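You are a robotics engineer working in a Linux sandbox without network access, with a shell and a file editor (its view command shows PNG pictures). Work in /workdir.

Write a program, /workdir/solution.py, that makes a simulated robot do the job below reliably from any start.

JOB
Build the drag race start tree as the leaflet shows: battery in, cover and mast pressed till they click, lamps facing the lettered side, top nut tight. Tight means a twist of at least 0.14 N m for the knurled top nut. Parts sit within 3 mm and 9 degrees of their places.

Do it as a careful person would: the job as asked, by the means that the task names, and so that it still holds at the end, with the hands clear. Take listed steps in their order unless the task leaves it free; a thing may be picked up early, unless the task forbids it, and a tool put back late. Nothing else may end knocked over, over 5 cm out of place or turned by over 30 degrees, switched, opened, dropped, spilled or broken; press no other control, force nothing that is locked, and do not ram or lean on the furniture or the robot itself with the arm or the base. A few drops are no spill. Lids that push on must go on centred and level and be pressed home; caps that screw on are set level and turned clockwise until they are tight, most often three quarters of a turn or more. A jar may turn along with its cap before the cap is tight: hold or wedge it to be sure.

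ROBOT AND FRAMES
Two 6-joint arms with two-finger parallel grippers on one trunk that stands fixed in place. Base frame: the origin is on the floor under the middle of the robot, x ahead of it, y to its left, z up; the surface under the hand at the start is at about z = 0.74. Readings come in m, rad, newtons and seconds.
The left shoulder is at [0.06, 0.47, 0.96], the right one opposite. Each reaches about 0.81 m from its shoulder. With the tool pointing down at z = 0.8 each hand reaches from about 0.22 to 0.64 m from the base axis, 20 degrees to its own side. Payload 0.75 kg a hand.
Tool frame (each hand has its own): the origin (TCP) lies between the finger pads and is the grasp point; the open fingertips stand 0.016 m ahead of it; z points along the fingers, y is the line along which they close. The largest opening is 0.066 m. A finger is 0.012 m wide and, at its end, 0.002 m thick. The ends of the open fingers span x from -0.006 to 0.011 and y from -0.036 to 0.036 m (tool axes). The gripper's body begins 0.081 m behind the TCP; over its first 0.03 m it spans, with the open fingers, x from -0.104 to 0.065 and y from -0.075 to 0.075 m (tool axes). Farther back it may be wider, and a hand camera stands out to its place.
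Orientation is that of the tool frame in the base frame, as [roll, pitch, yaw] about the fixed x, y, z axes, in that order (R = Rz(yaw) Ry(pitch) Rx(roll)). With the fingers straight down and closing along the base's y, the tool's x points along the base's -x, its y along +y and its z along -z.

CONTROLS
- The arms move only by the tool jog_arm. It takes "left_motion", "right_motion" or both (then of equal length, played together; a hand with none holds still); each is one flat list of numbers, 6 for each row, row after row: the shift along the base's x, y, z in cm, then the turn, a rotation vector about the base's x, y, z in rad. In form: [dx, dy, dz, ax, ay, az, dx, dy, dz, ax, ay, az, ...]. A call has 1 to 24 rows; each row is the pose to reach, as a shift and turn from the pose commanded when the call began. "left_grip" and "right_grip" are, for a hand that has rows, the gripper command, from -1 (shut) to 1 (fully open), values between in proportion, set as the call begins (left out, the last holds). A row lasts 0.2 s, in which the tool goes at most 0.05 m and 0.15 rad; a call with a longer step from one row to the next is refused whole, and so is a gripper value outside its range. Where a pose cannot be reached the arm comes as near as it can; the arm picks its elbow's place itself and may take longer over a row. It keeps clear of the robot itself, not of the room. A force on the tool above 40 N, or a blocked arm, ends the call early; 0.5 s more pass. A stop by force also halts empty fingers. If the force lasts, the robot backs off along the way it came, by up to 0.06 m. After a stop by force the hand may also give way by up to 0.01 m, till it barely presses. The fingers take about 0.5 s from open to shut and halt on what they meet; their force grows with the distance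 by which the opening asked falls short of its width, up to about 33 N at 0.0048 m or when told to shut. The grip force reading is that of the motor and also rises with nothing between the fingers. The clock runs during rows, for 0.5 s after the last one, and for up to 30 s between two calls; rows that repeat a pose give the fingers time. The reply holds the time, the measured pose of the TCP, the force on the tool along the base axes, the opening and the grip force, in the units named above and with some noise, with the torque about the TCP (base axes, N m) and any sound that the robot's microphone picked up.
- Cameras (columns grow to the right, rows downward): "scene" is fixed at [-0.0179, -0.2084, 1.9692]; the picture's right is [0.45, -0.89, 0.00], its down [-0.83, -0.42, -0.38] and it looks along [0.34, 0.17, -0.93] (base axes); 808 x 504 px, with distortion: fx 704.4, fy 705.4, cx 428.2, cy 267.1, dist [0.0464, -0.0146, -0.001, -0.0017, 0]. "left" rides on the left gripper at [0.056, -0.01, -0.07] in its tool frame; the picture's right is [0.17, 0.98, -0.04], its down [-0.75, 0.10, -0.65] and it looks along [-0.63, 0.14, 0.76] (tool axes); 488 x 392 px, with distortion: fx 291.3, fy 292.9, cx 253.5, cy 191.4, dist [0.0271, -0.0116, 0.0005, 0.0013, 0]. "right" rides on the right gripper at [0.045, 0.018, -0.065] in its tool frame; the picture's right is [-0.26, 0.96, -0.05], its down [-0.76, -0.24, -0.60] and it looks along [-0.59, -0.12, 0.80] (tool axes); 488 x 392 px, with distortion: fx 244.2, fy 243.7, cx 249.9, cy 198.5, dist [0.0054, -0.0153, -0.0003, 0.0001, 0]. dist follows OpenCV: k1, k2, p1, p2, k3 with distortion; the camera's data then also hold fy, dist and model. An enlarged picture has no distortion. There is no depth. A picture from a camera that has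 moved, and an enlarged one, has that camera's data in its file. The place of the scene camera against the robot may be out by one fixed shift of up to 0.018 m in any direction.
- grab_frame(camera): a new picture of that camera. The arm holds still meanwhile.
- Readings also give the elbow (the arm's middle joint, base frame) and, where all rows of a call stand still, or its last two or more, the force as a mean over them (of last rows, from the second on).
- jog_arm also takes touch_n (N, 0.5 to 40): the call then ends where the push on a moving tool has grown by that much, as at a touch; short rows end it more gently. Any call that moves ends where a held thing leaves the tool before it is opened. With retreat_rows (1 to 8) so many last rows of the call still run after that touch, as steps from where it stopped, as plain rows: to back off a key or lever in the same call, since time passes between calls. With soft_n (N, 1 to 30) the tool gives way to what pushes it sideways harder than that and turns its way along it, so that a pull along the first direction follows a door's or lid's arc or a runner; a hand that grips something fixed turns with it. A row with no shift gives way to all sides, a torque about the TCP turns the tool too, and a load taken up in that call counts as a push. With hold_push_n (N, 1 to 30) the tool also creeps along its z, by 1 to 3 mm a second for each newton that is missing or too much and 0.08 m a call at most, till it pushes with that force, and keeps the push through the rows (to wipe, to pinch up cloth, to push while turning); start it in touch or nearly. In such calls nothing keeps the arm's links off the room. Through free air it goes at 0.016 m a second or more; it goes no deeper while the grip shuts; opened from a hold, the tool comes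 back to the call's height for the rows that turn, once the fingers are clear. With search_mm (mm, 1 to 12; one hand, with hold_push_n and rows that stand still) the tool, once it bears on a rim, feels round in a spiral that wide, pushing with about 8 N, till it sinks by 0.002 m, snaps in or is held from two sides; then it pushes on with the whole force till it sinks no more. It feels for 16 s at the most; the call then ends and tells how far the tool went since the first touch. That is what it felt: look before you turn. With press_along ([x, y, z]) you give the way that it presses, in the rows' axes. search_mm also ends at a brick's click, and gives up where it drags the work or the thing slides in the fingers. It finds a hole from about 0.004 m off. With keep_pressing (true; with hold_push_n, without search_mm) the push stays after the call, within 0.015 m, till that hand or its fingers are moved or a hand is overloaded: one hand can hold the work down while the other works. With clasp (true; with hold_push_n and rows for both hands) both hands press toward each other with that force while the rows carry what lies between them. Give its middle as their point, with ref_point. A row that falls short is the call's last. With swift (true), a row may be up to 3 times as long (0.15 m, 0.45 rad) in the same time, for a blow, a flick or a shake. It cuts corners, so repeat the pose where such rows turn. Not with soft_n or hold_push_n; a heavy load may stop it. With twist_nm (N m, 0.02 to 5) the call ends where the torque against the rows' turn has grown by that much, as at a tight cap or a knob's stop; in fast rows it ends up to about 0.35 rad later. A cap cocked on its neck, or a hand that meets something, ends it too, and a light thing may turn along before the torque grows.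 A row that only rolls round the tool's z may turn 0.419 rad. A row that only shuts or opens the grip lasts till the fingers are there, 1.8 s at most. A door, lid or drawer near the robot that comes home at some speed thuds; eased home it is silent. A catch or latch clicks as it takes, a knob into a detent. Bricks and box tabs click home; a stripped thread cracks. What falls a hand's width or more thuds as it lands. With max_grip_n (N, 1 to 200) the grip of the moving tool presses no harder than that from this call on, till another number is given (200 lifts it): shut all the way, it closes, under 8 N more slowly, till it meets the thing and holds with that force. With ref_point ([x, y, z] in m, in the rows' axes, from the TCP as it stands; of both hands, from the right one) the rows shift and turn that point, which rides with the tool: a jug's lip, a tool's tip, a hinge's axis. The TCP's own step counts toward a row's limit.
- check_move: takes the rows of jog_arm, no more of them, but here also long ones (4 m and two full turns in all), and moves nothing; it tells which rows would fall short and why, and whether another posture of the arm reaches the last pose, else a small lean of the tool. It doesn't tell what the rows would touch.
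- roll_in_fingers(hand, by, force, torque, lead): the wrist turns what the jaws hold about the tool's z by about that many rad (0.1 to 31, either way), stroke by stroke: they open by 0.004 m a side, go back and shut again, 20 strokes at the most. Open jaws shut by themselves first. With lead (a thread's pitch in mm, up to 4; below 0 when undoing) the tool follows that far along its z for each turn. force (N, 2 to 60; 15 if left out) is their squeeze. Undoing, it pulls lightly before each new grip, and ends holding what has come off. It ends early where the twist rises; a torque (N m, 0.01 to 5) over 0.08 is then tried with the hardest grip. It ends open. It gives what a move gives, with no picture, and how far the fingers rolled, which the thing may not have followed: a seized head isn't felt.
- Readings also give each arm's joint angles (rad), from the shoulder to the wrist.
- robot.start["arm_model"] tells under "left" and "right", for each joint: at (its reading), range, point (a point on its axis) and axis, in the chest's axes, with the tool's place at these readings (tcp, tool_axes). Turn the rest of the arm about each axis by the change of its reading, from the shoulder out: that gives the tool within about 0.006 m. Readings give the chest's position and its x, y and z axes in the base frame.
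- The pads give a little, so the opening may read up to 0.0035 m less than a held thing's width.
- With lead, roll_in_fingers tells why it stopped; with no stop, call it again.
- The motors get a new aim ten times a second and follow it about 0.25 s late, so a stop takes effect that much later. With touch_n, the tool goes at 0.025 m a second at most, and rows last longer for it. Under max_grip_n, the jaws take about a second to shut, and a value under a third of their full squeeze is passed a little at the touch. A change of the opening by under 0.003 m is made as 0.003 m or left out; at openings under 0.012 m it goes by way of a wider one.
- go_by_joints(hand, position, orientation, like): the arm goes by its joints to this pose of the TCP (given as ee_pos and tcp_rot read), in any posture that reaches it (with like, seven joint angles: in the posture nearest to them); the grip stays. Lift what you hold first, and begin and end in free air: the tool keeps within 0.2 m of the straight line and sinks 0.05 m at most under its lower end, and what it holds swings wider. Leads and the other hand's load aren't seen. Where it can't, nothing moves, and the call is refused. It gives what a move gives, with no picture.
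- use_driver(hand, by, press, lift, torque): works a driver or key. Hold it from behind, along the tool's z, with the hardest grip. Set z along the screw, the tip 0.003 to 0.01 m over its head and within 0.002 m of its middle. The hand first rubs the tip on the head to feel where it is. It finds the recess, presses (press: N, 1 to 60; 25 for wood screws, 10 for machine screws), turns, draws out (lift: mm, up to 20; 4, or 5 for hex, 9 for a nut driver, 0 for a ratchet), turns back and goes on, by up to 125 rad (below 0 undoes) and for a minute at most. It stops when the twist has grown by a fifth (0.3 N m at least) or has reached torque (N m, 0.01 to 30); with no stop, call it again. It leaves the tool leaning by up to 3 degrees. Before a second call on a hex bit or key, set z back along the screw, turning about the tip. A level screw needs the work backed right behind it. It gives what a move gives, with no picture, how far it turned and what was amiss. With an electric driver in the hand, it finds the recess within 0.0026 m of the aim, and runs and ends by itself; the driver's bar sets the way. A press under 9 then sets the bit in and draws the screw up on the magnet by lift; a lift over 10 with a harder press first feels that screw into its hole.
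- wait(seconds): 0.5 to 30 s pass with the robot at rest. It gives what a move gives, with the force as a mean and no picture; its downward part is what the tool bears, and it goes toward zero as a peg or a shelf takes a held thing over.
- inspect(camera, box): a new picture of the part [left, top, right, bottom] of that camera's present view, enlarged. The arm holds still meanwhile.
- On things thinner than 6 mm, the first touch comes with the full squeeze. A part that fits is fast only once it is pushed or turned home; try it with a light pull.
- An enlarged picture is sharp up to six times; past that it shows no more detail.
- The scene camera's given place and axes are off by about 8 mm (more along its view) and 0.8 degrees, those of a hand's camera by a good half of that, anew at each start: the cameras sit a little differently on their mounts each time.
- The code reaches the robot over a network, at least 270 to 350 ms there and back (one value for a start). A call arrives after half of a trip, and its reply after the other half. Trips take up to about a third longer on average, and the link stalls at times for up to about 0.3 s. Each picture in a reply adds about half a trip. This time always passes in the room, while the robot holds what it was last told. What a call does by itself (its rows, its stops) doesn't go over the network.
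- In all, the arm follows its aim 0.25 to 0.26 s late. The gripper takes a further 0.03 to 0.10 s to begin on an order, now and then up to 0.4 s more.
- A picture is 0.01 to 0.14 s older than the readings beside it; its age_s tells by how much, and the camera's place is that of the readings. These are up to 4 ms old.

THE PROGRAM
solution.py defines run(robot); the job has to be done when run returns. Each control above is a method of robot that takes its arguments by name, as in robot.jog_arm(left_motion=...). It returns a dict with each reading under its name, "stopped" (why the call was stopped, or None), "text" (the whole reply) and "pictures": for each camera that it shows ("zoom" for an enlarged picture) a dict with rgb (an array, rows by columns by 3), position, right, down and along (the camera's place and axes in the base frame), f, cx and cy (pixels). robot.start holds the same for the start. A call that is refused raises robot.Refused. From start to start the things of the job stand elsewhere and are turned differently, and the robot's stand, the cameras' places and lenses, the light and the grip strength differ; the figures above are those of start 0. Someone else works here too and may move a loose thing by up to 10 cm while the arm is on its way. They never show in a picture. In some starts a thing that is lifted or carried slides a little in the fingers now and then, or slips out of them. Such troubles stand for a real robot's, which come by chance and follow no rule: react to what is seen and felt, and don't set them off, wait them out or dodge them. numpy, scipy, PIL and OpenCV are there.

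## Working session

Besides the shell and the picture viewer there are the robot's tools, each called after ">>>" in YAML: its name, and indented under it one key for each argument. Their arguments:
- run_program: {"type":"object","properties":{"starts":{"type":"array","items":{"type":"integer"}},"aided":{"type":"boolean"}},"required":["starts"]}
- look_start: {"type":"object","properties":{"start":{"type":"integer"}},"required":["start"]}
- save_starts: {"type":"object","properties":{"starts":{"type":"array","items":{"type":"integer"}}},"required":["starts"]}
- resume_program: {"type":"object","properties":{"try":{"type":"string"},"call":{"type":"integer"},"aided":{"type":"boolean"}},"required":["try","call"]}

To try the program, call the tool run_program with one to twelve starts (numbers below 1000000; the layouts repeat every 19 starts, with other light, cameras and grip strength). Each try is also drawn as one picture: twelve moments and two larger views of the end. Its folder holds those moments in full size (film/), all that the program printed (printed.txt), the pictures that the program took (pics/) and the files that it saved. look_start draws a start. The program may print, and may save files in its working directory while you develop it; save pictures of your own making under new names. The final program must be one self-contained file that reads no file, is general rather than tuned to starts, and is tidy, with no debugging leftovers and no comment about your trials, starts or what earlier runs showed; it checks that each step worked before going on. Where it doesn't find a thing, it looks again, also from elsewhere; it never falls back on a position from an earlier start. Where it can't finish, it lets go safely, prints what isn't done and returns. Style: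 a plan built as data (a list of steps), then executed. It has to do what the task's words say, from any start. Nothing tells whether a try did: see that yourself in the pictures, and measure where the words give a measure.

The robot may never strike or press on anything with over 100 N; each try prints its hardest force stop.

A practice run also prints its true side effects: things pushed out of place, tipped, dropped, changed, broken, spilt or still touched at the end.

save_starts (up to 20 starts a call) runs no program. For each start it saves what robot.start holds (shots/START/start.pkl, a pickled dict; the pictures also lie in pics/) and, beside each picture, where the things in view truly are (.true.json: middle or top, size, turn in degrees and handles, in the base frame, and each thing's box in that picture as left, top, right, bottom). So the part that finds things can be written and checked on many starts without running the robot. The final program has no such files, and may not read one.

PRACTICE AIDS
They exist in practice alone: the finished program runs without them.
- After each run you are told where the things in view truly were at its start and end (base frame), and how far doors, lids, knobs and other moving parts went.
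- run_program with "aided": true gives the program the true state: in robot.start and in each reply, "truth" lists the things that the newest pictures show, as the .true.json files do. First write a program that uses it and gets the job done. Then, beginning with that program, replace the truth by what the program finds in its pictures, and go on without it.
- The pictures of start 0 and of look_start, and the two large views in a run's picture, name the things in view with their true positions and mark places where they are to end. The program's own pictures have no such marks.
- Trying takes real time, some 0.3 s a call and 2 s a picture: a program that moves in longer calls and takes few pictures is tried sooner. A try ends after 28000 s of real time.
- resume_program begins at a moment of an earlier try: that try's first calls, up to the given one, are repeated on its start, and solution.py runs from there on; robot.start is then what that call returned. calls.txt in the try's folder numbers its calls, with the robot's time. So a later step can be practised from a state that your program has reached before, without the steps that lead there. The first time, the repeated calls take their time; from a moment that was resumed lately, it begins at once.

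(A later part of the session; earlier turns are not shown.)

```bash
cd /workdir && cat src/f_bench.py
```

```text
# ---------------------------------------------------------------- the bench: what lies where
# The world frame is the mat's: z up from its surface, x along its grid and away from the robot.

TABLE_GUESS = 0.74
WORK_AREA = np.array(list(product(np.linspace(0.2, 0.65, 16), np.linspace(-0.46, 0.44, 31), (0.02,))))
MAT_SIZE = np.array([0.294, 0.544])
MAT_RIM = 22 * MM               # from the outermost crossings of the grid to the mat's edge
TABLE = np.eye(4), ((-1, -1, -1), (1, 1, 0))
THROAT = 91 * MM                # how far the mast may pass the underside of a held pod


class Part:
    """One thing of the kit: its seat on the base and the height there at which it first meets the tree, in mm."""

    def __init__(self, name, kind, tint=None, seat=(0, 0, 0), mouth=0.0):
        self.name, self.kind, self.tint = name, kind, tint
        self.nominal_seat, self.nominal_entry = np.array(seat) * MM, (mouth - seat[2]) * MM
        self.pose = None
        self.seen_tint = np.zeros(3)
        self.seated = False
        self.resize(1.0)

    def resize(self, scale):
        self.scale = scale
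        self.shape = self.kind.shape.placed(scale=scale)
        self.boxes = np.array(self.kind.boxes) * MM * scale
        self.seat, self.entry = shift(*self.nominal_seat * scale), self.nominal_entry * scale
        self.release = max(0.0, self.entry - THROAT)
        self.corners = np.array(list(product(*zip(self.boxes[:, 0].min(0), self.boxes[:, 1].max(0)))))
        self.middle = self.boxes[0].mean(0)
        self.twins = np.array([upright((0, 0, 0), yaw) for yaw in np.arange(0, 6.28, max(self.kind.period, np.pi / 6))])

    @property
    def place(self):
        return apply(self.pose, self.middle)

    def rests(self):
        """The poses in which it can lie on the table with its middle over the origin; upright first."""
        turns = [(0, 0, 0), (QUARTER, 0, 0), (-QUARTER, 0, 0), (np.pi, 0, 0), (0, QUARTER, 0), (0, -QUARTER, 0)]
        return [self.lying(turn(vector), (0, 0)) for vector in turns]

    def lying(self, axes, spot):
        return frame(axes, np.r_[spot - (axes @ self.middle)[:2], -(self.corners @ axes[2]).min()])


def grey_of(view, bare):
    return np.median(view.colours(bare) if len(bare) else view.rgb.reshape(-1, 3), 0)


def tint_at(view, part, pose, blockers=()):
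    """The colour of a part's paint against the mat's grey, as a vector that grows with saturation."""
    points = np.array(part.kind.paint).reshape(-1, 3) * MM * part.scale
    points = apply(pose, points[~hidden(apply(inverse(pose), view.eye), points, part.shape.solids, -0.2 * MM)])
    points = points[view.shows(points) & ~hidden(view.eye, points, blockers, MM)]
    if not len(points):
        return np.zeros(3)
    tints = np.log((view.colours(points) + 20) / (view.cache["grey"] + 20))
    tints -= tints.mean(1, keepdims=True)
    return tints[np.argsort(norm(tints))[len(tints) // 2:]].mean(0)


def tint_match(tint, name):
    """Above zero where a measured tint is the named colour."""
    along = tint @ TINTS[name]
    return 0.12 - norm(tint) if name == "white" else along - 2 * norm(tint - along * np.array(TINTS[name])) - 0.04


def part_spheres(part, pose):
    """Small spheres that fill a part's boxes."""
    points = [list(product(*(np.linspace(a + 2 * MM, b - 2 * MM, 2 + int((b - a) / 0.02)) for a, b in box.T)))
              for box in part.boxes]
    points = apply(pose, np.vstack(points))
    return np.c_[points, np.full(len(points), 2 * MM)]


class Obstacles:
    """Boxes, each given by a pose and its two corners in that pose's frame."""

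    def __init__(self, boxes):
        self.into = np.array([inverse(pose @ shift(*np.mean(corners, 0))) for pose, corners in boxes])
        self.halves = np.array([np.ptp(corners, axis=0) / 2 for _, corners in boxes])

    def distance(self, points):
        local = (points @ self.into[:, :3, :3].reshape(-1, 3).T).reshape(points.shape[:-1] + (-1, 3))
        beyond = np.abs(local + self.into[:, :3, 3]) - self.halves
        return (norm(np.maximum(beyond, 0)) + np.minimum(beyond.max(-1), 0)).min(-1)

    def room(self, arm, q, spheres):
        """For each posture, the gap that is left round the forearm and the spheres that ride with the tool."""
        elbows, wrists, tools = arm.calibration.links(q)
        centres = spheres[:, :3] @ np.swapaxes(tools[:, :3, :3], 1, 2) + tools[:, None, :3, 3]
        return np.minimum((self.distance(centres) - spheres[:, 3]).min(1),
                          self.distance(np.linspace(elbows, wrists, 8)).min(0) - 50 * MM)


class Bench:
    """Finds the mat and the parts on it, and keeps track of them."""

    def __init__(self, link, arms, parts):
        self.link, self.arms = link, arms
        self.base, self.block = Part("base", BASE, "amber"), Part("mast holder", BLOCK)
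        self.parts = [self.base, self.block, *parts]
        self.mast = next(part for part in parts if part.kind is MAST)
        self.held = None
        self.sized = False
        self.refuted = []      # (kind, pose) of finds that a closer look did not bear out
        self.bare = np.zeros((0, 3))              # the grid's crossings that have been seen
        self.low = self.high = np.zeros(2)        # and the corners of the mat as far as they tell
        self.scene_given = View(link.start["pictures"]["scene"]).given
        self._set_stand(shift(z=-TABLE_GUESS))

    def _set_stand(self, stand):
        self.stand, self.scene = stand, stand @ self.scene_given
        for arm in self.arms:
            arm.calibration.stand = stand

    def standing(self, *but):
        return [part for part in self.parts if part.pose is not None and part is not self.held and part not in but]

    def tree(self):
        return [part for part in self.parts if part.seated or part is self.base]

    def whole(self, part):
        """The parts that move as one with this one, each with its pose in this one's frame."""
        if part is self.block and self.in_holder():
            return [(part, np.eye(4)), (self.mast, inverse(part.pose) @ self.mast.pose)]
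        return [(other, other.seat) for other in self.tree()] if part is self.base else [(part, np.eye(4))]

    def in_holder(self):
        return {self.block, self.mast} <= set(self.standing()) and norm((self.block.place - self.mast.place)[:2]) < 5 * MM

    def shape_of(self, part):
        return sum((other.shape.placed(pose) for other, pose in self.whole(part)), Shape())

    def put(self, part, pose):
        for other, within in self.whole(part):
            other.pose = None if pose is None else pose @ within

    def forget(self, part):
        self.refuted.append((part.kind, part.pose))
        self.put(part, None)

    def missing(self):
        return [part for part in self.parts if part.pose is None and not part.seated]

    def solids(self, *but):
        return [solid for part in self.standing(*but) for solid in part.shape.placed(part.pose).solids]

    # ---- the scene camera

    def _scene_views(self, points):
        """The scene camera's whole view and enlarged tiles that cover the points."""
        whole = self.link.picture("scene", self.scene)
        pixels = whole.project(points[whole.shows(points)])
        size = whole.size * np.clip(whole.pixels_per_mm(points.mean(0)) / 2.2, 1 / 6, 1) / 1.15
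        counts = np.ceil(np.ptp(pixels, axis=0) / size / 1.08).astype(int)
        views = [whole]
        for corner in product(*map(np.linspace, pixels.min(0), pixels.max(0) - size, counts)):
            if ((pixels >= corner) & (pixels <= corner + size)).all(1).sum() > 2:
                rays = whole.rays(np.array([corner, corner + size]))
                views.append(self.link.picture("scene", self.scene, apply(self.scene, rays)))
        return views

    def find_mat(self):
        """Lay the world frame on the mat's grid; gives an overhead view of the mat."""
        views = self._scene_views(WORK_AREA)
        lines = [np.concatenate(part) for part in zip(*map(grid_lines, views[1:]))]
        found = grid_pose(lines, upright((0, 0, 0), -grid_heading(lines, self.scene)) @ self.scene)
        if found is None:
            raise Trouble("the mat is not to be seen")
        stand, middle = found @ inverse(self.scene_given), np.array([0.4, 0, TABLE_GUESS])
        self._set_stand(upright(apply(stand, middle), yaw_of(stand)) @ shift(*-middle))
        self.scene = found
        for view in views:
            view.pose = self.scene
        return self.overview(views)

    @property
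    def unseen(self):
        """How much of the mat's depth and width has not been seen yet."""
        return np.maximum(MAT_SIZE - (self.high - self.low), 0)

    @property
    def area(self):
        """The part of the table on which things are looked for."""
        return self.low - self.unseen - (0.02, 0.11), self.high + self.unseen + (0.0, 0.01)

    def overview(self, views=None):
        if views is None:
            views = self._scene_views(np.array(list(product(*np.linspace(*self.area, 12).T, (0.0, 0.08)))))
        if self.unseen.max() > 5 * MM:
            table = (0.05, -0.6), (0.8, 0.65)
            self.bare = np.unique(np.vstack([self.bare, bare_mat(overhead(views, *table), *table)]), axis=0)
            if not len(self.bare):
                raise Trouble("the mat is not to be seen")
            self.low, self.high = self.bare.min(0)[:2] - MAT_RIM, self.bare.max(0)[:2] + MAT_RIM
        view = overhead(views, self.area[0] - 0.06, self.area[1] + 0.12)
        view.cache["grey"] = grey_of(view, self.bare[views[0].shows(self.bare)])
        return view

    # ---- finding parts in an overhead view

    def _candidates(self, view, part, rests, wanted, effort):
        """Fits of a part at the likeliest free places, the best first."""
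        others = Obstacles([TABLE] + [(other.pose, box) for other in self.standing() for box in other.boxes])
        sights, shape = [(view, self.solids())], self.shape_of(part)
        loose = ON_TABLE if self.sized else ANY_SIZE
        found = []
        for rest in rests:
            period = part.kind.period if abs(rest[2, 2]) > 0.5 else 2 * np.pi
            raised = apply(rest, part.corners)[:, 2].min() > MM
            area = (self.base.place[:2] - 0.07, self.base.place[:2] + 0.07) if raised else self.area
            tried = []
            for pose in sweep(view, part.shape, rest, *area, period):
                place = apply(pose, part.middle)
                if others.distance(place) > 3 * MM and all(norm(place - other) > 0.018 for other in tried):
                    tried.append(place)
                    for flip in np.arange(0, period - 0.001, np.pi):
                        start = upright(place, flip) @ shift(*-place) @ pose
                        found.append(fit(sights, shape, start, loose, reaches=WIDE_REACHES))
                        if effort > 1 and found[-1].share < 0.7 and part.kind not in (BASE, BLOCK):
                            found.append(best_fit(sights, shape, [found[-1].pose], LEANING))
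                if len(tried) > wanted + 3:
                    break
        least = 0.4 if len(self.whole(part)) > 1 else max(0.65 - 0.05 * effort, 0.5)
        best = []
        for one in sorted(found, key=merit, reverse=True):
            if (one.share > least and one.count > 30 and others.distance(part_spheres(part, one.pose)[:, :3]).min() > -2 * MM
                    and (part.kind is POD or not part.tint or tint_at(view, part, one.pose) @ TINTS[part.tint] > 0.12)
                    and sum(kind is part.kind and norm((pose - one.pose)[:3, 3]) < 8 * MM for kind, pose in self.refuted) < 2
                    and all(norm(apply(one.pose - other.pose, part.middle)) > 0.02 for other in best)):
                best.append(one)
        return best

    def find(self, view, effort=0):
        """Look for the missing parts: upright on the table, and with more effort on any face or on the base."""
        for kind in (POD, BASE, COVER, BLOCK, BATTERY, NUT, MAST):
            wanted = [part for part in self.missing() if part.kind is kind]
            if wanted and kind is MAST and self.block.pose is not None and self._holds_mast(view, self.block.pose):
                self.mast.pose = self.block.pose @ shift(z=BLOCK_FLOOR * MM * self.block.scale)
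            elif wanted and (effort or kind is not MAST):
                self._find_kind(view, wanted, effort)

    def _find_kind(self, view, wanted, effort):
        part = wanted[0]
        rests = part.rests()[:2 if part.kind is MAST else 4 if part.kind is NUT else 6]
        found = self._candidates(view, part, rests[:1], len(wanted), effort)
        if found and not self.sized and part.kind is POD and self._take_size(view, found):
            return self._find_kind(view, wanted, effort)
        if effort and part.kind not in (BASE, BLOCK) and sum(one.share > 0.8 for one in found) < len(wanted):
            if self.base.pose is not None:
                rests += [shift(z=PLATE_TOP * MM * part.scale) @ rest for rest in rests]
            found = self._candidates(view, part, rests, len(wanted), effort)
        if part.kind is BLOCK and not effort:
            found = [one for one in found if self._holds_mast(view, one.pose)]
        if found and part.kind is POD:
            self.name_pods(wanted, [(one.pose, tint_at(view, part, one.pose)) for one in found[:len(wanted)]])
        elif found:
            self.put(part, found[0].pose)

    def _take_size(self, view, pods):
        """All parts are made to one scale; measure it on those of the pods that are seen best."""
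        measured = []
        for pod in pods:
            fits = [(fit([(view, ())], POD.shape.placed(scale=scale), pod.pose, ANY_SIZE, reaches=WIDE_REACHES), scale)
                    for scale in np.linspace(0.91, 1.09, 7)]
            measured.append(max((found.share, found.scale * scale) for found, scale in fits))
        shares, scales = np.array(measured).T
        self.sized = shares.max() > 0.75
        for part in self.parts if self.sized else ():
            part.resize(float(np.median(scales[shares > shares.max() - 0.12])))
        return self.sized

    @staticmethod
    def name_pods(pods, sightings):
        """Share out (pose, tint) pairs among the pods by their colours; a tie changes nothing."""
        scores = np.array([[tint_match(tint, pod.tint) + 1e-3 * (pose is pod.pose) for pose, tint in sightings]
                           for pod in pods])
        for pod, one in zip(*linear_sum_assignment(scores, maximize=True)):
            pods[pod].pose, pods[pod].seen_tint = sightings[one] if scores[pod, one] > -0.25 else (None, np.zeros(3))

    def _holds_mast(self, view, holder):
        pose = holder @ shift(z=BLOCK_FLOOR * MM * self.block.scale)
        sights = [(view, self.solids() + self.block.shape.placed(holder).solids)]
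        return fit(sights, self.mast.shape, pose, (MM, MM, FIXED, 0.01, 0.01, 0.02, FIXED)).share > 0.35

    def review(self, view, effort):
        """Look anew for what is missing or no longer lies where it did; what is merely hidden keeps its place."""
        doubted = [(part, part.pose) for part in self.standing(self.block, *self.tree()) if
                   fit([(view, self.solids(part))], part.shape, part.pose, ON_TABLE, reaches=WIDE_REACHES).share < 0.5]
        for part, _ in doubted:
            part.pose = None
        self.find(view)
        for part, pose in doubted:
            if part.pose is None:
                part.pose = pose
        self.find(view, effort)

    # ---- the hand cameras

    def calibrate_camera(self, arm):
        """Find how the camera sits on the hand from the fingertips in its pictures."""
        sights = []
        for width in (36 * MM, FULL_WIDTH):
            arm.grip(width, rows=2)
            view = arm.picture(apply(arm.pose, rectangle(22, width / MM / 2 + 18, 5) * MM))
            view.pose = arm.mount
            sights.append((view, finger_shape(arm.width)))
        axes = arm.mount[:3, :3].T
        offsets = np.vstack([lattice(15 * MM, MM, *axes[:2]) + axes[2] * depth for depth in np.linspace(-18, 18, 13) * MM])
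        scores = sum(matches(view, shape, np.eye(4), offsets, 1.0, count=60) for view, shape in sights)
        found = fit([(view, ()) for view, _ in sights], [shape for _, shape in sights], shift(*offsets[scores.argmax()]),
                    CAMERA_SLACK, prior=np.eye(4))
        if found.share > 0.5:
            arm.mount, arm.mount_known = inverse(found.pose) @ arm.mount, True

    def look(self, arm):
        """A picture of the hand's camera, placed by the mat's grid; the arm's calibration learns from it."""
        if not arm.mount_known and self.held is None:
            self.calibrate_camera(arm)
        view = arm.picture()
        bare = self.bare[view.shows(self.bare) & ~hidden(view.eye, self.bare, self.in_hand_solids(arm), 0)]
        found = grid_pose(grid_lines(view, self.low, self.high), view.pose)
        if found is None and len(bare) > 30:
            nearest = bare[np.argsort(norm(bare - view.eye))[:150]]
            found = grid_pose(grid_lines(arm.picture(nearest), self.low, self.high), view.pose)
        if found is not None:
            expected, view.pose = view.pose, found
            doubt = arm.calibration.uncertainty(arm.q) + 2.5 * MM
            cells = lattice(min(2.5 * doubt, 0.06), GRID)
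            things = sum((part.shape.placed(part.pose) for part in self.standing()), Shape())
            scores = matches(view, things, np.eye(4), cells, 1.2, self.in_hand_solids(arm), 300)
            scores -= 0.02 * (norm((view.eye - cells - expected[:3, 3])[:, :2]) / doubt) ** 2
            view.pose = shift(*-cells[scores.argmax()]) @ view.pose
            surprise = gap(expected, view.pose)
            if abs(surprise[2]) < 3 * doubt and norm(surprise[3:]) < 15 * doubt:
                arm.calibration.learn(arm.q, view.pose @ inverse(arm.mount))
            else:
                view.pose = expected
        view.cache["grey"] = grey_of(view, bare)
        return view

    def in_hand_solids(self, arm, *but):
        shape = finger_solids(arm.width)
        if self.held is not None and self.held not in but:
            shape += self.held.shape.placed(arm.load)
        return shape.placed(arm.pose).solids

    def sights(self, arm, views, *but):
        blockers = self.in_hand_solids(arm, *but) + self.solids(*but)
        return [(view, blockers) for view in views]

    def refit(self, arm, part, views):
        """Put right the pose of a thing that lies about where it is expected; it is forgotten if it is not there."""
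        if part is self.mast and self.in_holder():
            part = self.block
        members = [other for other, _ in self.whole(part)]
        shape, sights = self.shape_of(part), self.sights(arm, views, *members)
        flips = (0, np.pi) if part.kind is POD else (0,)
        starts = [upright(part.place, flip) @ shift(*-part.place) @ part.pose for flip in flips]
        for reach, swing in ((12 * MM, 0.1), (25 * MM, 0.6)):
            starts += [seek(views[0], shape, start, reach, swing, blockers=sights[0][1]) for start in starts[:len(flips)]]
            found = best_fit(sights, shape, starts, ON_TABLE)
            if found.share > (0.5 if part is self.base else 0.7):
                break
        if part is self.base and found.count < 40:
            return False
        if part is not self.base and found.share < 0.6:
            found = best_fit(sights, shape, [found.pose], LEANING)
        if found.share < (0.35 if len(members) > 1 else 0.52):
            self.forget(part)
            return False
        self.put(part, found.pose)
        if part.kind is POD:
            part.seen_tint = max(part.seen_tint, tint_at(views[0], part, part.pose, sights[0][1]), key=norm)
            pods = [pod for pod in self.standing() if pod.kind is POD and not pod.seated]
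            self.name_pods(pods, [(pod.pose, pod.seen_tint) for pod in pods])
        return part.pose is not None

    def refit_held(self, arm, views):
        """Measure how the held part sits in the fingers."""
        part, tool = self.held, arm.pose
        sights, expected = self.sights(arm, views, part), tool @ arm.load
        loose, axes = (3 * MM, 0.5 * MM, 2 * MM, 0.02, 0.05, 0.02, FIXED), tool[:3, :3]
        if part.kind is MAST:      # too slim for its turn to be seen, but the pads hold it square
            loose = loose[:5] + (FIXED, FIXED)
            axes = np.c_[unit(np.cross(tool[:3, 1], expected[:3, 2])), tool[:3, 1], expected[:3, 2]]
        found = best_fit(sights, part.shape, [expected], loose, axes, expected)
        slid = seek(views[0], part.shape, expected, 18 * MM, 0.5, tool[:3, [2, 0, 1]], sights[0][1])
        slid = best_fit(sights, part.shape, [slid], loose, axes)
        if slid.share > found.share + 0.08:
            found = slid
        if found.share > 0.45:
            arm.load = inverse(tool) @ found.pose

    def mouth(self, part):
        """The tree, in the base's frame, with only those edges that lie round the place where the part goes in."""
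        shape = self.shape_of(self.base)
        away = shape.rows[:, :3] - part.seat[:3, 3] - part.entry * UP
        shape.rows = shape.rows[(norm(away[:, :2]) < norm(part.corners[0, :2]) + 13 * MM) & (away[:, 2] > -25 * MM)]
        return shape

    def mouth_error(self, arm, part, views):
        """How far the place where the part goes in lies from where the tree's pose has it."""
        found = best_fit(self.sights(arm, views, *self.tree()), self.mouth(part), [self.base.pose],
                         (2 * MM, 2 * MM, 0.15 * MM, FIXED, FIXED, 0.03, FIXED), prior=self.base.pose)
        place = part.seat[:3, 3] + part.entry * UP
        return (apply(found.pose, place) - apply(self.base.pose, place)) * (found.share > 0.4)

    def find_in_seat(self, arm, part, views):
        """The pose of a part that was let go in or over its seat, or None if it is not to be seen there."""
        seat, sights = self.base.pose @ part.seat, self.sights(arm, views, part)
        loose = (2 * MM,) * 3 + (0.03,) * 3 + (FIXED,)
        found = best_fit(sights, part.shape, [seat, shift(z=4 * MM) @ seat], loose)
        if found.share < 0.7:
            rises = np.outer(np.arange(0, part.entry + 2 * MM, MM), UP)
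            caught = shift(*rises[matches(views[0], part.shape, seat, rises, 1.2, sights[0][1]).argmax()]) @ seat
            askew = seek(views[0], part.shape, shift(z=part.entry) @ seat, 15 * MM, 0.4, blockers=sights[0][1])
            other = best_fit(sights, part.shape, [caught, askew], LEANING)
            found = other if other.share > found.share + 0.1 else found
        return found.pose if found.share > 0.5 else None
```

```bash
cd /workdir && cat src/g_plan.py
```

```text
# ---------------------------------------------------------------- choosing grasps, places and paths

HOVER = 45 * MM                 # the hand looks, and lifts to, this far over a grasp
LEAD_IN = 17 * MM               # a part is lined up this far over the place where it goes in
SLIDE_COST = 4.0                # of sliding the base at all
CARRY_COST = 3.0                # of carrying a thing once more, as against an awkward grasp
AWKWARD = 9.0                   # a move that costs more than this is near the edge of the arm's reach
STEEPEST = {NUT: 0.1, MAST: 1.1}    # how far the hand may lean as it puts such a part in
LEAFLET_LEAN = np.radians(22)


@dataclass
class Move:
    """One way to take a part from where it lies to a goal. Grasp and hold are the tool in the part's frame."""
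    arm: Arm
    part: Part
    grasp: np.ndarray
    hold: np.ndarray
    width: float
    opening: float
    goal: np.ndarray
    cost: float
    fits: bool        # whether the goal is the part's seat


def cheapest(moves):
    return min((move for move in moves if move is not None), key=lambda move: move.cost, default=None)


@lru_cache(maxsize=None)
def grasps(kind, scale):
    """Arrays of grasps, of the same grasps with the fingers square to the part, of widths and of costs."""
    rows = []
    back = shift(*-TIP * (0.2 if kind is NUT else 1, 1, 1))      # the nut has to lie on the wrist's own axis
    leans = (0,) if kind is BASE else (0, -0.2, 0.2)
    for way, width, point, most, cost in kind.grips:
        for pitch, lean, flip in product(np.radians(np.arange(-most, most + 1, 15)), leans, (0, np.pi)):
            hold = frame(about_z(way - QUARTER + flip) @ DOWN @ turn((0, pitch, 0)), np.array(point) * MM * scale)
            rows.append((hold @ frame(turn((lean, 0, 0))) @ back, hold @ back, width * MM * scale, cost + 20 * abs(lean)))
    return tuple(map(np.array, zip(*rows)))


def hover_height(part):
    return 2 * HOVER if part.kind is MAST else HOVER


class Planner:
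    """Decides which arm takes a part, how, where it may be set down, and the way there."""

    def __init__(self, bench):
        self.bench = bench
        self.site = None            # where the base is to be moved

    @property
    def base_pose(self):
        return self.bench.base.pose if self.site is None else self.site

    def boxes(self, part, ahead=False):
        """The other things: as they lie now, or as they will when it is the part's turn."""
        parts, boxes = self.bench.parts, []
        for other in parts:
            built = ahead and other is not self.bench.block and parts.index(other) < parts.index(part)
            pose = self.base_pose @ other.seat if built else other.pose
            if other is not part and pose is not None:
                boxes += [(pose, box) for box in other.boxes]
        return boxes

    def track(self):
        """The room that the base's plate needs all along the way to its site."""
        base = self.bench.base
        plate = base.boxes[0] + np.outer((-1, 1), (9, 9, 50)) * MM
        return [] if self.site is None else [(pose, plate) for pose in np.linspace(base.pose, self.site, 12)]

    def obstacles(self, part, ahead=False):
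        """The other things, the table, the leaflet behind the mat, what stands beside it, and the robot's chest."""
        low, high = self.bench.low - self.bench.unseen, self.bench.high
        beside = min([low[1] - 0.06] + [other.place[1] - 0.07 for other in self.bench.parts if other.pose is not None])
        return Obstacles(self.boxes(part, ahead) + [
            TABLE,
            (frame(turn((0, LEAFLET_LEAN, 0)), (high[0] + 0.01, 0, 0)), ((0, -1, 0), (0.2, 1, 0.31))),
            (np.eye(4), ((0, -1, 0), (1, beside, 0.095))),
            (self.bench.stand, ((-0.2, -0.35, 0), (0.18, 0.35, 0.85)))])

    def inset(self, points):
        """How far inside the mat's edge points lie."""
        return np.minimum(points[..., :2] - self.bench.low, self.bench.high - points[..., :2]).min(-1)

    def strain(self, arm, tools):
        """How awkward tool poses are for the arm and for its camera; infinite out of reach."""
        q = arm.calibration.joints(tools)
        tilt = np.arccos(np.clip(-tools[..., 2, 2], -1, 1))
        play = np.minimum(q - arm.chain.limits[:, 0], arm.chain.limits[:, 1] - q).min(-1)
        cameras = tools @ arm.mount
        sight = unit(cameras[..., :3, 2] - 0.25 * cameras[..., :3, 1])      # over the fingers
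        spot = cameras[..., :3, 3] - sight * cameras[..., 2:3, 3] / np.minimum(sight[..., 2:], -0.1)
        fine = (play > 0.08) & (q[..., 2] > 0.28) & (q[..., 4] > 0.18) & (tilt < 1.25) & (sight[..., 2] < -0.2)
        cost = (2 * tilt + 5 * tilt ** 2 + 0.1 * np.abs(q[..., 5]) + 0.5 * np.clip(-self.inset(spot) / 0.05, 0, 1)
                + sum(weight * np.maximum(excess, 0) for weight, excess in (
                    (1.5, 0.9 - q[..., 2]), (30, 0.45 - q[..., 2]), (20, 0.35 - q[..., 4]), (8, np.abs(q[..., 3]) - 1.5),
                    (6, 0.45 - play), (8, sight[..., 2] + 0.85))))
        return np.where(fine, cost, np.inf)

    def transfer(self, arm, part, start, goals, worth, around, fitting=False):
        """The cheapest move to one of the goals, each with its own added cost, among the obstacles round either end."""
        picks, holds, widths, costs = grasps(part.kind, part.scale)
        above = np.array([shift(z=rise) for rise in (0, hover_height(part))])
        over = np.array([shift(z=rise) for rise in (part.release, part.entry + LEAD_IN)]) if fitting else above
        if fitting:
            costs = np.where((holds[:, 2, 2] < -np.cos(STEEPEST.get(part.kind, 0.3))) & (costs < CARRY_COST), costs, np.inf)
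        costs = costs + self.strain(arm, above[:, None] @ start @ picks).max(0)
        best = None
        for k in np.argsort(costs):
            if costs[k] + worth.min() >= (np.inf if best is None else best.cost):
                break
            totals = costs[k] + worth + self.strain(arm, over[:, None] @ goals @ holds[k]).max(0)
            for spare in (14 * MM, 8 * MM):
                opening = min(widths[k] + spare, FULL_WIDTH)
                spheres = hand_spheres(opening)
                room = around[0].room(arm, arm.calibration.joints(above @ start @ picks[k]), spheres).min()
                for g in np.argsort(totals)[:8 if room > MM and opening > widths[k] + 3 * MM else 0]:
                    if totals[g] >= (np.inf if best is None else best.cost):
                        break
                    there = around[1].room(arm, arm.calibration.joints(over @ goals[g] @ holds[k]), spheres).min()
                    cost = totals[g] + 4 * MM / room + 8 * MM / (opening - widths[k])
                    if there > 0 and (best is None or cost < best.cost):
                        best = Move(arm, part, picks[k], holds[k], widths[k], opening, goals[g], cost, fitting)
        return best

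    def fitting(self, part, start=None, around=None):
        """The best move that takes the part straight to its seat."""
        goals = self.base_pose @ part.seat @ part.twins
        around = around or self.obstacles(part, ahead=True)
        return cheapest(self.transfer(arm, part, part.pose if start is None else start, goals, np.zeros(len(goals)),
                                      (around, around), fitting=True) for arm in self.bench.arms)

    def spots(self, merit_of, count):
        """The best places on the mat by some merit, a little apart from each other."""
        spots = np.array(list(product(*map(np.arange, self.bench.low, self.bench.high, (0.01, 0.01)), (0.01,))))
        spots = spots[np.argsort(-merit_of(spots))]
        for _ in range(count):
            yield spots[0, :2]
            spots = spots[norm(spots - spots[0]) > 0.03]

    def ferrying(self, part):
        """The best move to a free spot from which the part can be fitted; one that lies upside down gets half way."""
        now, ahead = self.obstacles(part), self.obstacles(part, ahead=True)
        things = Obstacles(self.boxes(part) + self.boxes(part, ahead=True) + self.track())
        socket = apply(self.base_pose, self.bench.mast.seat[:3, 3])
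        builder = min(self.bench.arms, key=lambda arm: norm(arm.shoulder - socket))
        half_way = part.pose[2, 2] < -0.3
        on_side = half_way or part.kind is MAST
        moves = []
        for arm in self.bench.arms:
            if self.strain(arm, part.pose @ grasps(part.kind, part.scale)[0]).min() == np.inf:
                continue

            def merit_of(spots):
                own, other = (norm((spots - one.shoulder)[:, :2]) for one in (arm, builder))
                return (np.minimum(things.distance(spots), 0.06) + np.minimum(self.inset(spots), 0.055)
                        + 0.3 * np.minimum(norm(spots - socket), 0.12) - 0.02 * norm(spots - part.place)
                        - 0.2 * np.maximum(own - 0.55, 0) - np.maximum(own - 0.66, 0) - np.maximum(other - 0.55, 0))

            goals, worth = [], []
            for spot, yaw in product(self.spots(merit_of, 8), np.arange(0, 6 if on_side else part.kind.period - 0.001, np.pi / 6)):
                goal = part.lying(about_z(yaw) @ turn((-QUARTER * on_side, 0, 0)), spot)
                points = part_spheres(part, goal)[:, :3]
                room = min(things.distance(points).min(), self.inset(points).min() + 5 * MM)
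                onward = None if half_way or room < 10 * MM else self.fitting(part, goal, ahead)
                if onward or ((half_way or self.site is not None) and room >= 10 * MM):
                    goals += list(goal @ part.twins)
                    worth += [20 * MM / room + (onward.cost if onward else 4 * CARRY_COST)] * len(part.twins)
            if goals:
                moves.append(self.transfer(arm, part, part.pose, np.array(goals), np.array(worth), (now, now)))
        return cheapest(moves)

    def unblocking(self, part):
        """A move that takes away one of the things next to a part."""
        others = self.bench.standing(part, self.bench.block, *self.bench.tree())
        for away, _, other in sorted((norm((other.place - part.place)[:2]), k, other) for k, other in enumerate(others)):
            move = self.ferrying(other) if away < 0.09 else None
            if move is not None:
                return move
        return None

    def next_move(self, part, ferried):
        """The move that fits the part, or one that prepares for that; None if there is neither."""
        direct = self.fitting(part)
        if direct is not None and (ferried or direct.cost < 2 * CARRY_COST):
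            return direct
        detour = self.ferrying(part)
        if direct is not None and (detour is None or direct.cost < detour.cost + CARRY_COST):
            return direct
        return detour or self.unblocking(part)

    def shut_in(self, part):
        """Whether the growing tree will keep both hands from taking the part where it lies."""
        around = (self.obstacles(part, ahead=True),) * 2
        return not any(self.transfer(arm, part, part.pose, part.pose[None], np.zeros(1), around) for arm in self.bench.arms)

    def in_the_way(self):
        """The things that the base would come too near on the way to its site."""
        track = self.track()
        if not track:
            return []
        here, swept = Obstacles(track[:1]), Obstacles(track)
        things = ((part, part_spheres(part, part.pose)[:, :3]) for part in self.bench.standing(*self.bench.tree()))
        return [part for part, points in things if swept.distance(points).min() < min(7 * MM, here.distance(points).min() - MM)]

    def work(self, part, blocked=False):
        """The cost of fitting a loose part with the base at its site."""
        around = self.obstacles(part, ahead=True)
        direct = None if blocked else self.fitting(part, None, around)
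        cost = direct.cost if direct else np.inf
        if part.kind is MAST:
            return min(cost + 3 * max(cost - AWKWARD, 0), 6 * AWKWARD)
        nearby = self.fitting(part, shift(z=part.release) @ self.base_pose @ part.seat, around) if cost > CARRY_COST else None
        return min(cost, nearby.cost + CARRY_COST) if nearby else cost

    def work_left(self):
        blocked = self.in_the_way()
        return sum(self.work(part, part in blocked) for part in self.bench.standing(self.bench.block, *self.bench.tree()))

    def sliding(self):
        """The move that slides the base to its site."""
        base, around = self.bench.base, self.obstacles(self.bench.base)
        return cheapest(self.transfer(arm, base, base.pose, self.site[None], np.zeros(1), (around, around))
                        for arm in self.bench.arms)

    def rehearse(self, site):
        """Go through the job in thought with the base at a site; gives the number of parts that it gets stuck on."""
        bench, self.site = self.bench, site
        before, stuck = [(part, part.pose, part.seated) for part in bench.parts], 0
        for part in self.in_the_way():
            move = self.ferrying(part)
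            stuck += len(bench.parts) * (move is None)
            part.pose = move.goal if move else None
        bench.put(bench.base, self.base_pose)
        self.site = None
        for part in bench.standing(bench.block, *bench.tree()):
            for ferried in range(4):
                move = self.next_move(part, ferried)
                if move is None or move.fits:
                    break
                move.part.pose = move.goal
            stuck += not (move is not None and move.fits or self.shut_in(part))
            part.pose, part.seated = bench.base.pose @ part.seat, True
        for part, pose, seated in before:
            part.pose, part.seated = pose, seated
        return stuck

    def choose_site(self):
        """Set the site to the nearest place where the tree is easy to build; None if the base may stay."""
        bench, base = self.bench, self.bench.base
        self.site = None
        choices = [(self.work_left() - SLIDE_COST, None)]
        ways = lattice(0.4, 0.015)
        sockets = apply(base.pose, bench.mast.seat[:3, 3]) + ways
        arms = sorted(bench.arms, key=lambda arm: norm(arm.shoulder - bench.mast.place))
        by_mast, by_other = (abs(norm((sockets - arm.shoulder)[:, :2]) - 0.435) < 0.1 for arm in arms)
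        inset = self.inset(apply(base.pose, base.corners) + ways[:, None]).min(1)
        sites = []
        for k in np.flatnonzero((by_mast | by_other) & (inset > 5 * MM) & (norm(ways) > 0.025)):
            self.site = shift(*ways[k]) @ base.pose
            blocked, move = self.in_the_way(), self.sliding()
            if move is not None and bench.block not in blocked:
                cost = 30 * norm(ways[k]) + len(blocked) + move.cost + (0 if by_mast[k] else 4 * CARRY_COST)
                sites.append((cost + self.work(bench.mast), cost, self.site))
        for _, cost, self.site in sorted(sites, key=lambda entry: entry[0]):
            if len(choices) < 12 and all(norm((self.site - site)[:3, 3]) > 0.02 for _, site in choices[1:]):
                choices.append((cost + self.work_left(), self.site))
        tried = []
        for _, site in sorted(choices, key=lambda entry: entry[0]):
            tried.append((self.rehearse(site), site))
            if not tried[-1][0]:
                break
        self.site = min(tried, key=lambda entry: entry[0])[1]

    def parking(self, arm):
        """A posture beside the robot in which the arm hides little of the table from the scene camera."""
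        side, eye = np.sign(arm.chain.shoulder[1]), self.bench.scene_given[:3, 3]
        q = arm.chain.joints(np.array([upright(arm.chain.shoulder, side * heading) @ frame(DOWN, (reach, 0, rise))
                                       for heading, reach, rise in product((1.4, 1.9), (0.31, 0.22), (0.07, 0.24))]))
        elbows, wrists, tools = arm.chain.links(q)
        bones = np.linspace([arm.chain.shoulder + 0 * elbows, elbows, wrists], [elbows, wrists, tools[:, :3, 3]], 6) - eye
        along = np.maximum(bones @ unit(WORK_AREA - eye).T, 0)
        covered = (norm(bones)[..., None] ** 2 - along ** 2 < 0.08 ** 2).any((0, 1)).mean(1)
        return q[np.argmin(covered + 0.02 * np.arange(len(q)))]

    def lookouts(self, arm, skew):
        """Poses from which the hand's camera looks over the mat, all turned by the skew."""
        unseen = self.bench.unseen * (0, 1)
        low, high = self.bench.low - unseen + 0.06, self.bench.high + unseen - 0.1
        near = np.clip(arm.shoulder[:2], low, high)
        for spot, swing, height in ((near, 0, 0.25), ((high[0], near[1]), 0.3, 0.22), ((low + high) / 2, -0.7, 0.23)):
            way = spot - arm.shoulder[:2]
            spot = arm.shoulder[:2] + unit(way) * np.clip(norm(way), 0.3, 0.5)
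            way = (low + high) / 2 + (0.05, 0) - spot
            heading = np.arctan2(way[1], way[0]) - (swing - skew) * np.sign(arm.chain.shoulder[1])
            yield frame(about_z(heading) @ DOWN, (*spot, height))

    def viewpoint(self, arm, tool):
        """A pose near the tool's from which the camera sees, past the held part, the place where that goes in."""
        part = self.bench.held
        mouth, around = self.bench.mouth(part), self.obstacles(part)
        in_hand = finger_solids(arm.width) + part.shape.placed(arm.load)
        spheres = np.vstack([hand_spheres(arm.width), part_spheres(part, arm.load)])
        ways = np.array(list(product((12, 0, -12, -24, -36, -48), (0, -15, 15, -30, 30)))) * MM @ unit(tool[:2, :2].T)
        poses = np.array([shift(*way, rise) @ tool for way, rise in product(ways, (0, 20 * MM))])
        view, seen = View(self.bench.link.start["pictures"][arm.name]), np.zeros(len(poses))
        for k, pose in enumerate(poses):
            view.pose = pose @ arm.mount
            rows = mouth.seen(view.eye, self.bench.base.pose, in_hand.placed(pose, 1.08).solids)
            seen[k] = rows[view.shows(apply(self.bench.base.pose, rows[:, :3]), 20), 9].sum()
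        q = arm.calibration.joints(poses)
        seen[(q[:, 2] < 0.22) | (around.room(arm, q, spheres) < 4 * MM)] = 0
        return poses[np.argmax(seen / (seen.max() + 1) - 6 * norm((poses - tool)[:, :3, 3]))]

    def workable(self, arm, seat):
        """Whether the held part, as it now sits in the fingers, can be brought to this seat."""
        part = self.bench.held
        tools = np.array([shift(z=rise) for rise in (part.release, part.entry + 9 * MM)]) @ seat @ inverse(arm.load)
        q = arm.calibration.joints(tools)
        return (q[:, 2].min() > 0.22 and self.obstacles(part).room(arm, q, hand_spheres(arm.width)).min() > -2 * MM
                and np.pi - tilt_of(tools[0]) < STEEPEST.get(part.kind, 0.3) + 0.2)

    def hooks(self, arm, seat):
        """The corners by which the held cover can be hooked on, the easiest first: way out, point and lean."""
        hooks = []
        for out in rectangle(1, 1, 0):
            corner = out * (self.bench.held.corners.max(0) - 3 * MM)
            lean = shift(*corner) @ frame(turn((-0.06 * out[1], 0.1 * out[0], 0))) @ shift(*-corner)
            hooks.append((seat @ lean @ inverse(arm.load), (out, corner, lean)))
        hooks.sort(key=lambda entry: -arm.calibration.joints(entry[0])[2])
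        return [hooks[0][1]] + [hook for tool, hook in hooks[1:] if self.strain(arm, tool) < np.inf]

    def pressing(self, seat, height):
        """The arm and the upright pose with which it can best press on a point over a seat."""
        tools = [seat @ upright(height * UP, side * QUARTER) @ frame(DOWN) @ shift(*-TIP) for side in range(4)]
        return min(product(self.bench.arms, tools), key=lambda entry: (
            self.strain(entry[0], shift(z=HOVER) @ entry[1]), norm(entry[0].shoulder - seat[:3, 3])))

    @staticmethod
    def raised(arm, pose, height):
        """A tool pose lifted to a height, and drawn in if that takes it out of reach."""
        pose = shift(z=max(height - pose[2, 3], 0)) @ pose
        wrist = pose[:3, 3] - arm.chain.hand * pose[:3, 2] - arm.shoulder
        return shift(*-unit(wrist[:2]) * max(norm(wrist[:2]) - np.sqrt(0.597 ** 2 - wrist[2] ** 2), 0)) @ pose

    def path(self, arm, goal):
        """Joint readings that lead over everything in the way: high with an empty hand, else as low as is safe."""
        held = self.bench.held
        spheres = hand_spheres(arm.width if held else FULL_WIDTH)
        if held:
            spheres = np.vstack([spheres, part_spheres(held, arm.load)])
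        around, ends = self.obstacles(held), np.array([arm.pose, goal])
        best = -np.inf, None
        levels = np.arange(0.06 if held else 0.22, 0.36, 0.04)
        for heights in sorted(product(levels, levels), key=sum):
            first, last = (self.raised(arm, *end) for end in zip(ends, heights))
            rise = arm.line(first, 0.02)
            path = np.vstack([rise, arm.arc(rise[-1], arm.calibration.joints(last)), arm.line(goal, 0.02, last)])
            dense = np.linspace(path[:-1], path[1:], 2, endpoint=False).reshape(-1, 6)
            away = norm(arm.calibration.tool(dense)[:, None, :3, 3] - ends[:, :3, 3])
            wanted = around.room(arm, arm.calibration.joints(ends), spheres) - 3 * MM + 0.1 * away
            spare = (around.room(arm, dense, spheres) - np.minimum(wanted.min(1), 15 * MM)).min()
            best = max(best, (spare, path), key=lambda entry: entry[0])
            if spare >= 0:
                break
        return best[1]
```

```bash
cd /workdir && (OMP_NUM_THREADS=1 nohup python3 dev/t35.py 1 3 > tmp/t35_moved.txt 2>&1 &) ; cat dev/hooks.py; cat dev/sm; cat dev/tq
```

```text
# ---------------- dev hooks (not in the final program)
import pickle as _pk, time as _time, os as _os, traceback as _tb, copy as _copy
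np.set_printoptions(precision=2,suppress=True,linewidth=170)
_R=[None]; _B=[None]; _ST={}; _OUT=[None]; _print=print; _SUM=[]
RESUME=globals().get('RESUME')
def _state():
    b=_B[0]; P=b.bench.parts
    def enc(v):
        if isinstance(v,Part): return ('@part',P.index(v))
        if isinstance(v,Arm): return ('@arm',b.arms.index(v))
        if isinstance(v,Move): return ('@move',{k:enc(x) for k,x in v.__dict__.items()})
        if isinstance(v,Kind): return ('@kind',[p.kind for p in P].index(v))
        if isinstance(v,list): return [enc(x) for x in v]
        if isinstance(v,tuple): return tuple(enc(x) for x in v)
        return v.copy() if isinstance(v,np.ndarray) and v.size<700 else v
    return [{k:enc(v) for k,v in o.__dict__.items() if not isinstance(v,(Link,Bench,Planner,Chain,Calibration,Shape,_Rec)) and k not in('start','readings','twins','corners','boxes')} for o in _objs(b)]
def _objs(b): return [b,b.link,b.bench,b.planner,*b.arms,*[a.calibration for a in b.arms],*b.bench.parts]
def _restore(b,st):
    P=list(b.bench.parts); A=list(b.arms)
    def dec(v):
        if isinstance(v,tuple) and len(v)==2 and isinstance(v[0],str) and v[0][:1]=='@':
            return P[v[1]] if v[0]=='@part' else A[v[1]] if v[0]=='@arm' else P[v[1]].kind if v[0]=='@kind' else Move(**{'fits':True,**{k:dec(x) for k,x in v[1].items()}})
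        if isinstance(v,list): return [dec(x) for x in v]
        if isinstance(v,tuple): return tuple(dec(x) for x in v)
        return v
    for o,d in zip(_objs(b),st): o.__dict__.update({k:dec(v) for k,v in d.items()})
    for p in P: p.resize(p.scale)
class _Rec:
    def __init__(s,robot):
        s.robot=robot; s.log=[]; s.start=robot.start; s.Refused=robot.Refused; s.n0=0; s.add('start',{},robot.start); s.truth=[]
    def add(s,name,kw,r):
        q={k:v for k,v in r.items() if k!='pictures'}
        q['pictures']={c:{k:v for k,v in p.items() if k!='rgb'} for c,p in r.get('pictures',{}).items()}
        s.log.append((name,kw,q))
    def __getattr__(s,name):
        def f(**kw):
            if _B[0] and hasattr(_B[0],'move'): _ST.setdefault(N(),_state())
            r=getattr(s.robot,name)(**kw); s.add(name,kw,r)
            if name=='inspect' and r.get('truth'): s.truth=r['truth']
            if name!='inspect':
                ex=[l for l in r['text'].split('\n') if not l.startswith(('time:','left_','right_','chest ','left joints allow','right joints allow','stops so far'))]
                if ex or r['stopped']: say(f'   !{name}:',r['stopped'],'|',' / '.join(ex)[:400])
            return r
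        return f
def N(): return len(_R[0].log)-1+_R[0].n0
def say(*a): _print(f'[{N()}]',*a,file=_OUT[0],flush=True)
def print(*a):
    say('PRINT',*a)
    if a[0].startswith(('END','Not done')): _print(f'[{N()}]',a[0][:50])
def mmr(g): return np.round(np.r_[g[:3]*1000,np.degrees(g[3:])],1)
def draw(view,items,name):
    im=view.rgb[:,:,::-1].copy()
    for (sh,pose,bl),col in zip(items,((255,0,255),(255,255,0),(0,255,0))):
        pts=apply(pose,sh.seen(view.eye,pose,bl)[:,:3]); pts=pts[view.shows(pts)]
        for p in view.project(pts): cv2.circle(im,tuple(np.round(p*16).astype(int).tolist()),11,col,-1,cv2.LINE_AA,4)
    cv2.imwrite(f'dbg_{N():04d}_{name}.jpg',im,[cv2.IMWRITE_JPEG_QUALITY,90])
def _wrap(cls,name,after=None,before=None):
    if not hasattr(cls,name): return
    old=getattr(cls,name)
    def f(self,*a,**k):
        c=before(self,*a,**k) if before else None
        r=old(self,*a,**k)
        if after: after(self,r,c,*a,**k)
        return r
    setattr(cls,name,f)
_fit=fit; _F=[]
_bf=best_fit; _INB=[0]
def fit(*a,**k):
    r=_fit(*a,**k)
    if not _INB[0]: _F.append((r,a[0],a[1])); del _F[:-12]
    return r
def best_fit(*a,**k):
    _INB[0]=1; r=_bf(*a,**k); _INB[0]=0; _F.append((r,a[0],a[1])); del _F[:-12]; return r
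def _fs(): return ' '.join('%.2f/%d'%(r.share,r.count) for r,_,_ in _F)
def _dr(name):
    if _F:
        r,S,sh=max(_F,key=lambda e:e[0].share); draw(S[-1][0],[(sh,r.pose,S[-1][1])],name.replace(' ','_'))
def _pre(x): _F.clear(); return x
def _desc(m): return None if m is None else '%s %s w%d tilt%d%s cost%.1f'%(m.part.name,m.arm.name,m.width*1000/m.part.scale,round(np.degrees(np.pi-tilt_of(m.grasp))),'L' if (m.grasp!=m.hold).any() else '',m.cost)
_wrap(Calibration,'learn',before=lambda s,q,t:say('    learn',mmr(gap(s.tool(q),t)),'unc %.1f'%(s.uncertainty(q)*1000)))
_wrap(Bench,'refit',lambda s,r,c,arm,p,*a,**k:(say('  refit',p.name,r,_fs(),mmr(gap(c,p.pose)) if p.pose is not None else None),_dr('refit_'+p.name)),lambda s,arm,p,*a,**k:_pre(p.pose))
_wrap(Bench,'refit_held',lambda s,r,c,arm,*a:(say('  held',s.held.name,_fs(),mmr(gap(c,arm.load))),_dr('held')),lambda s,arm,*a:_pre(arm.load))
_wrap(Bench,'mouth_error',lambda s,r,c,*a:(say('  mouth',_fs(),np.round(r*1000,1)),_dr('mouth')),lambda s,*a:_pre(s.base.pose))
_wrap(Bench,'find_in_seat',lambda s,r,c,arm,p,*a:(say('  SEAT',p.name,_fs(),None if r is None else mmr(gap(s.base.pose@p.seat,r))),_dr('seat')),lambda s,*a:_pre(0))
_wrap(Bench,'calibrate_camera',lambda s,r,c,arm:say('  mount',arm.name,_fs(),mmr(gap(c,arm.mount))),lambda s,arm:_pre(arm.mount))
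_wrap(Bench,'_candidates',lambda s,r,c,v,p,*a:say('  cand',p.name,' '.join('%.2f/%d'%(x.share,x.count) for x in r)))
_wrap(Bench,'find',lambda s,r,c,v,*a,**k:(say('find: missing',[p.name for p in s.missing()],'scale %.3f'%s.base.scale),draw(v,[(sum((p.shape.placed(p.pose) for p in s.standing()),Shape()),np.eye(4),())],'find')))
_wrap(Builder,'take_hold',lambda s,r,c,m:say('gripped w %.1f'%(m.arm.width*1000),m.arm.reading('grip_force')),lambda s,m:say('PICK',_desc(m)))
_wrap(Builder,'set_down',before=lambda s,g:say('SETDOWN',s.bench.held.name,mmr(gap(s.bench.held.pose,g))))
_wrap(Builder,'press_home',before=lambda s,p:say('PRESSHOME'))
_wrap(Arm,'drag',lambda s,r,c,w:say('  dragged',mmr(gap(c,s.pose)),s.reading('ft_force')),lambda s,w:(say('DRAG',w*1000),s.pose)[1])
_wrap(Builder,'turn_nut',lambda s,r,c,be:say('  TWIST %.2f'%r,be,'idle %.2f'%np.median(s.moments[:60] or [0]),np.array(s.moments[max(c,len(s.moments)-12):]) if r>0.08 else ''),lambda s,be:len(s.moments))
_wrap(Builder,'search',before=lambda s,*a:say('SEARCH'))
_IN=[0]
def _hb(s,*a,**k): _IN[0]=1; _F.clear(); return N()
def _ha(s,r,c,goal,point=TIP,*a,**k): _IN[0]=0; say('  home_in',N()-c,'calls',mmr(gap(goal@shift(*point),s.pose@shift(*point))))
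_wrap(Arm,'home_in',_ha,_hb)
def _sl(s,r,c,*a,**k):
    b=_B[0]
    if not _IN[0] and b.bench.held is not None and hasattr(b,'twin') and b.bench.base.pose is not None:
        g=gap(b.over_seat(0),s.pose@s.load)
        if norm(g[:2])<0.02 and c!='press 0': say('    ',c,mmr(g),'F',s.reading('ft_force'),'w %.1f'%(s.width*1000))
    elif c.startswith('press') and int(c[6:])>9: say('    ',c,np.round((apply(s.pose,TIP)-b.over_seat(0)[:3,3])*1000,1),'F',s.reading('ft_force'),'w %.1f'%(s.width*1000))
_wrap(Arm,'rub',lambda s,r,c,*a,**k:_sl(s,r,'rub'))
_wrap(Arm,'lower',_sl,lambda s,*a,**k:'lower')
_wrap(Arm,'press',_sl,lambda s,f,*a,**k:'WIGGLE' if a else 'press %d'%-f[2])
_wrap(Builder,'__init__',before=lambda s,*a:_B.__setitem__(0,s))
_co=carry_out
def carry_out(b,step):
    say('=====',step.task,'t=%.0f'%b.link.readings['time']); _ST[N()]=_state(); return _co(b,step)
_run=run
def run(robot):
    _OUT[0]=open('trace.txt','w'); _R[0]=R=_Rec(robot); t0=_time.time()
    try:
        if RESUME:
            d,R.n0=RESUME; R.start=_pk.load(open(f'/workdir/runs/{d}/start.pkl','rb')); plan=make_plan()
            b=Builder(R,[s.part for s in plan if s.part]); _restore(b,_pk.load(open(f'/workdir/runs/{d}/states.pkl','rb'))[R.n0])
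            L=_pk.load(open(f'/workdir/runs/{d}/log.pkl','rb')); b.link.readings=robot.start if 'left_ee_pos' in robot.start else [r for _,_,r in L[:R.n0+1] if 'left_ee_pos' in r][-1]
            experiment(b,plan)
        else: _run(R)
    except Exception: say(_tb.format_exc()); raise
    finally:
        print('END real %.0f s cpu %.0f s'%(_time.time()-t0,_time.process_time()),'pics',sum(n=='inspect' for n,_,_ in R.log))
        _pk.dump(R.log,open('log.pkl','wb')); _pk.dump(_ST,open('states.pkl','wb')); _pk.dump(R.start,open('start.pkl','wb'))
#!/bin/bash
# sm run : troubles and final twist of each start of a run
for d in /workdir/runs/$1_start*; do echo "--- ${d##*start} $(grep TWIST $d/trace.txt | tail -1 | sed 's/  */ /g' | cut -c1-22) $(grep 'SEAT nut' $d/trace.txt | tail -1 | sed 's/  */ /g' | cut -d' ' -f4-)"; grep -E "PRINT|heard: [^s]|heard: s[^n]" $d/trace.txt | grep -v -e END -e "Not done" | sed 's/PRINT [^:]*: //; s/; the commanded.*//' | cut -c1-120 | uniq -f1 -c | sed 's/  */ /g'; done
#!/bin/bash
# tq run from to : part of a trace
/workdir/dev/tr $1 | awk -F'[][]' -v a=$2 -v b=$3 '$2>=a && $2<=b' | grep -v -e 'stops so far' -e 'press 0' -e '!jog_arm: stopped' | sed 's/; the commanded pose.*//; s/(the readings are.*//' | cut -c1-150
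```

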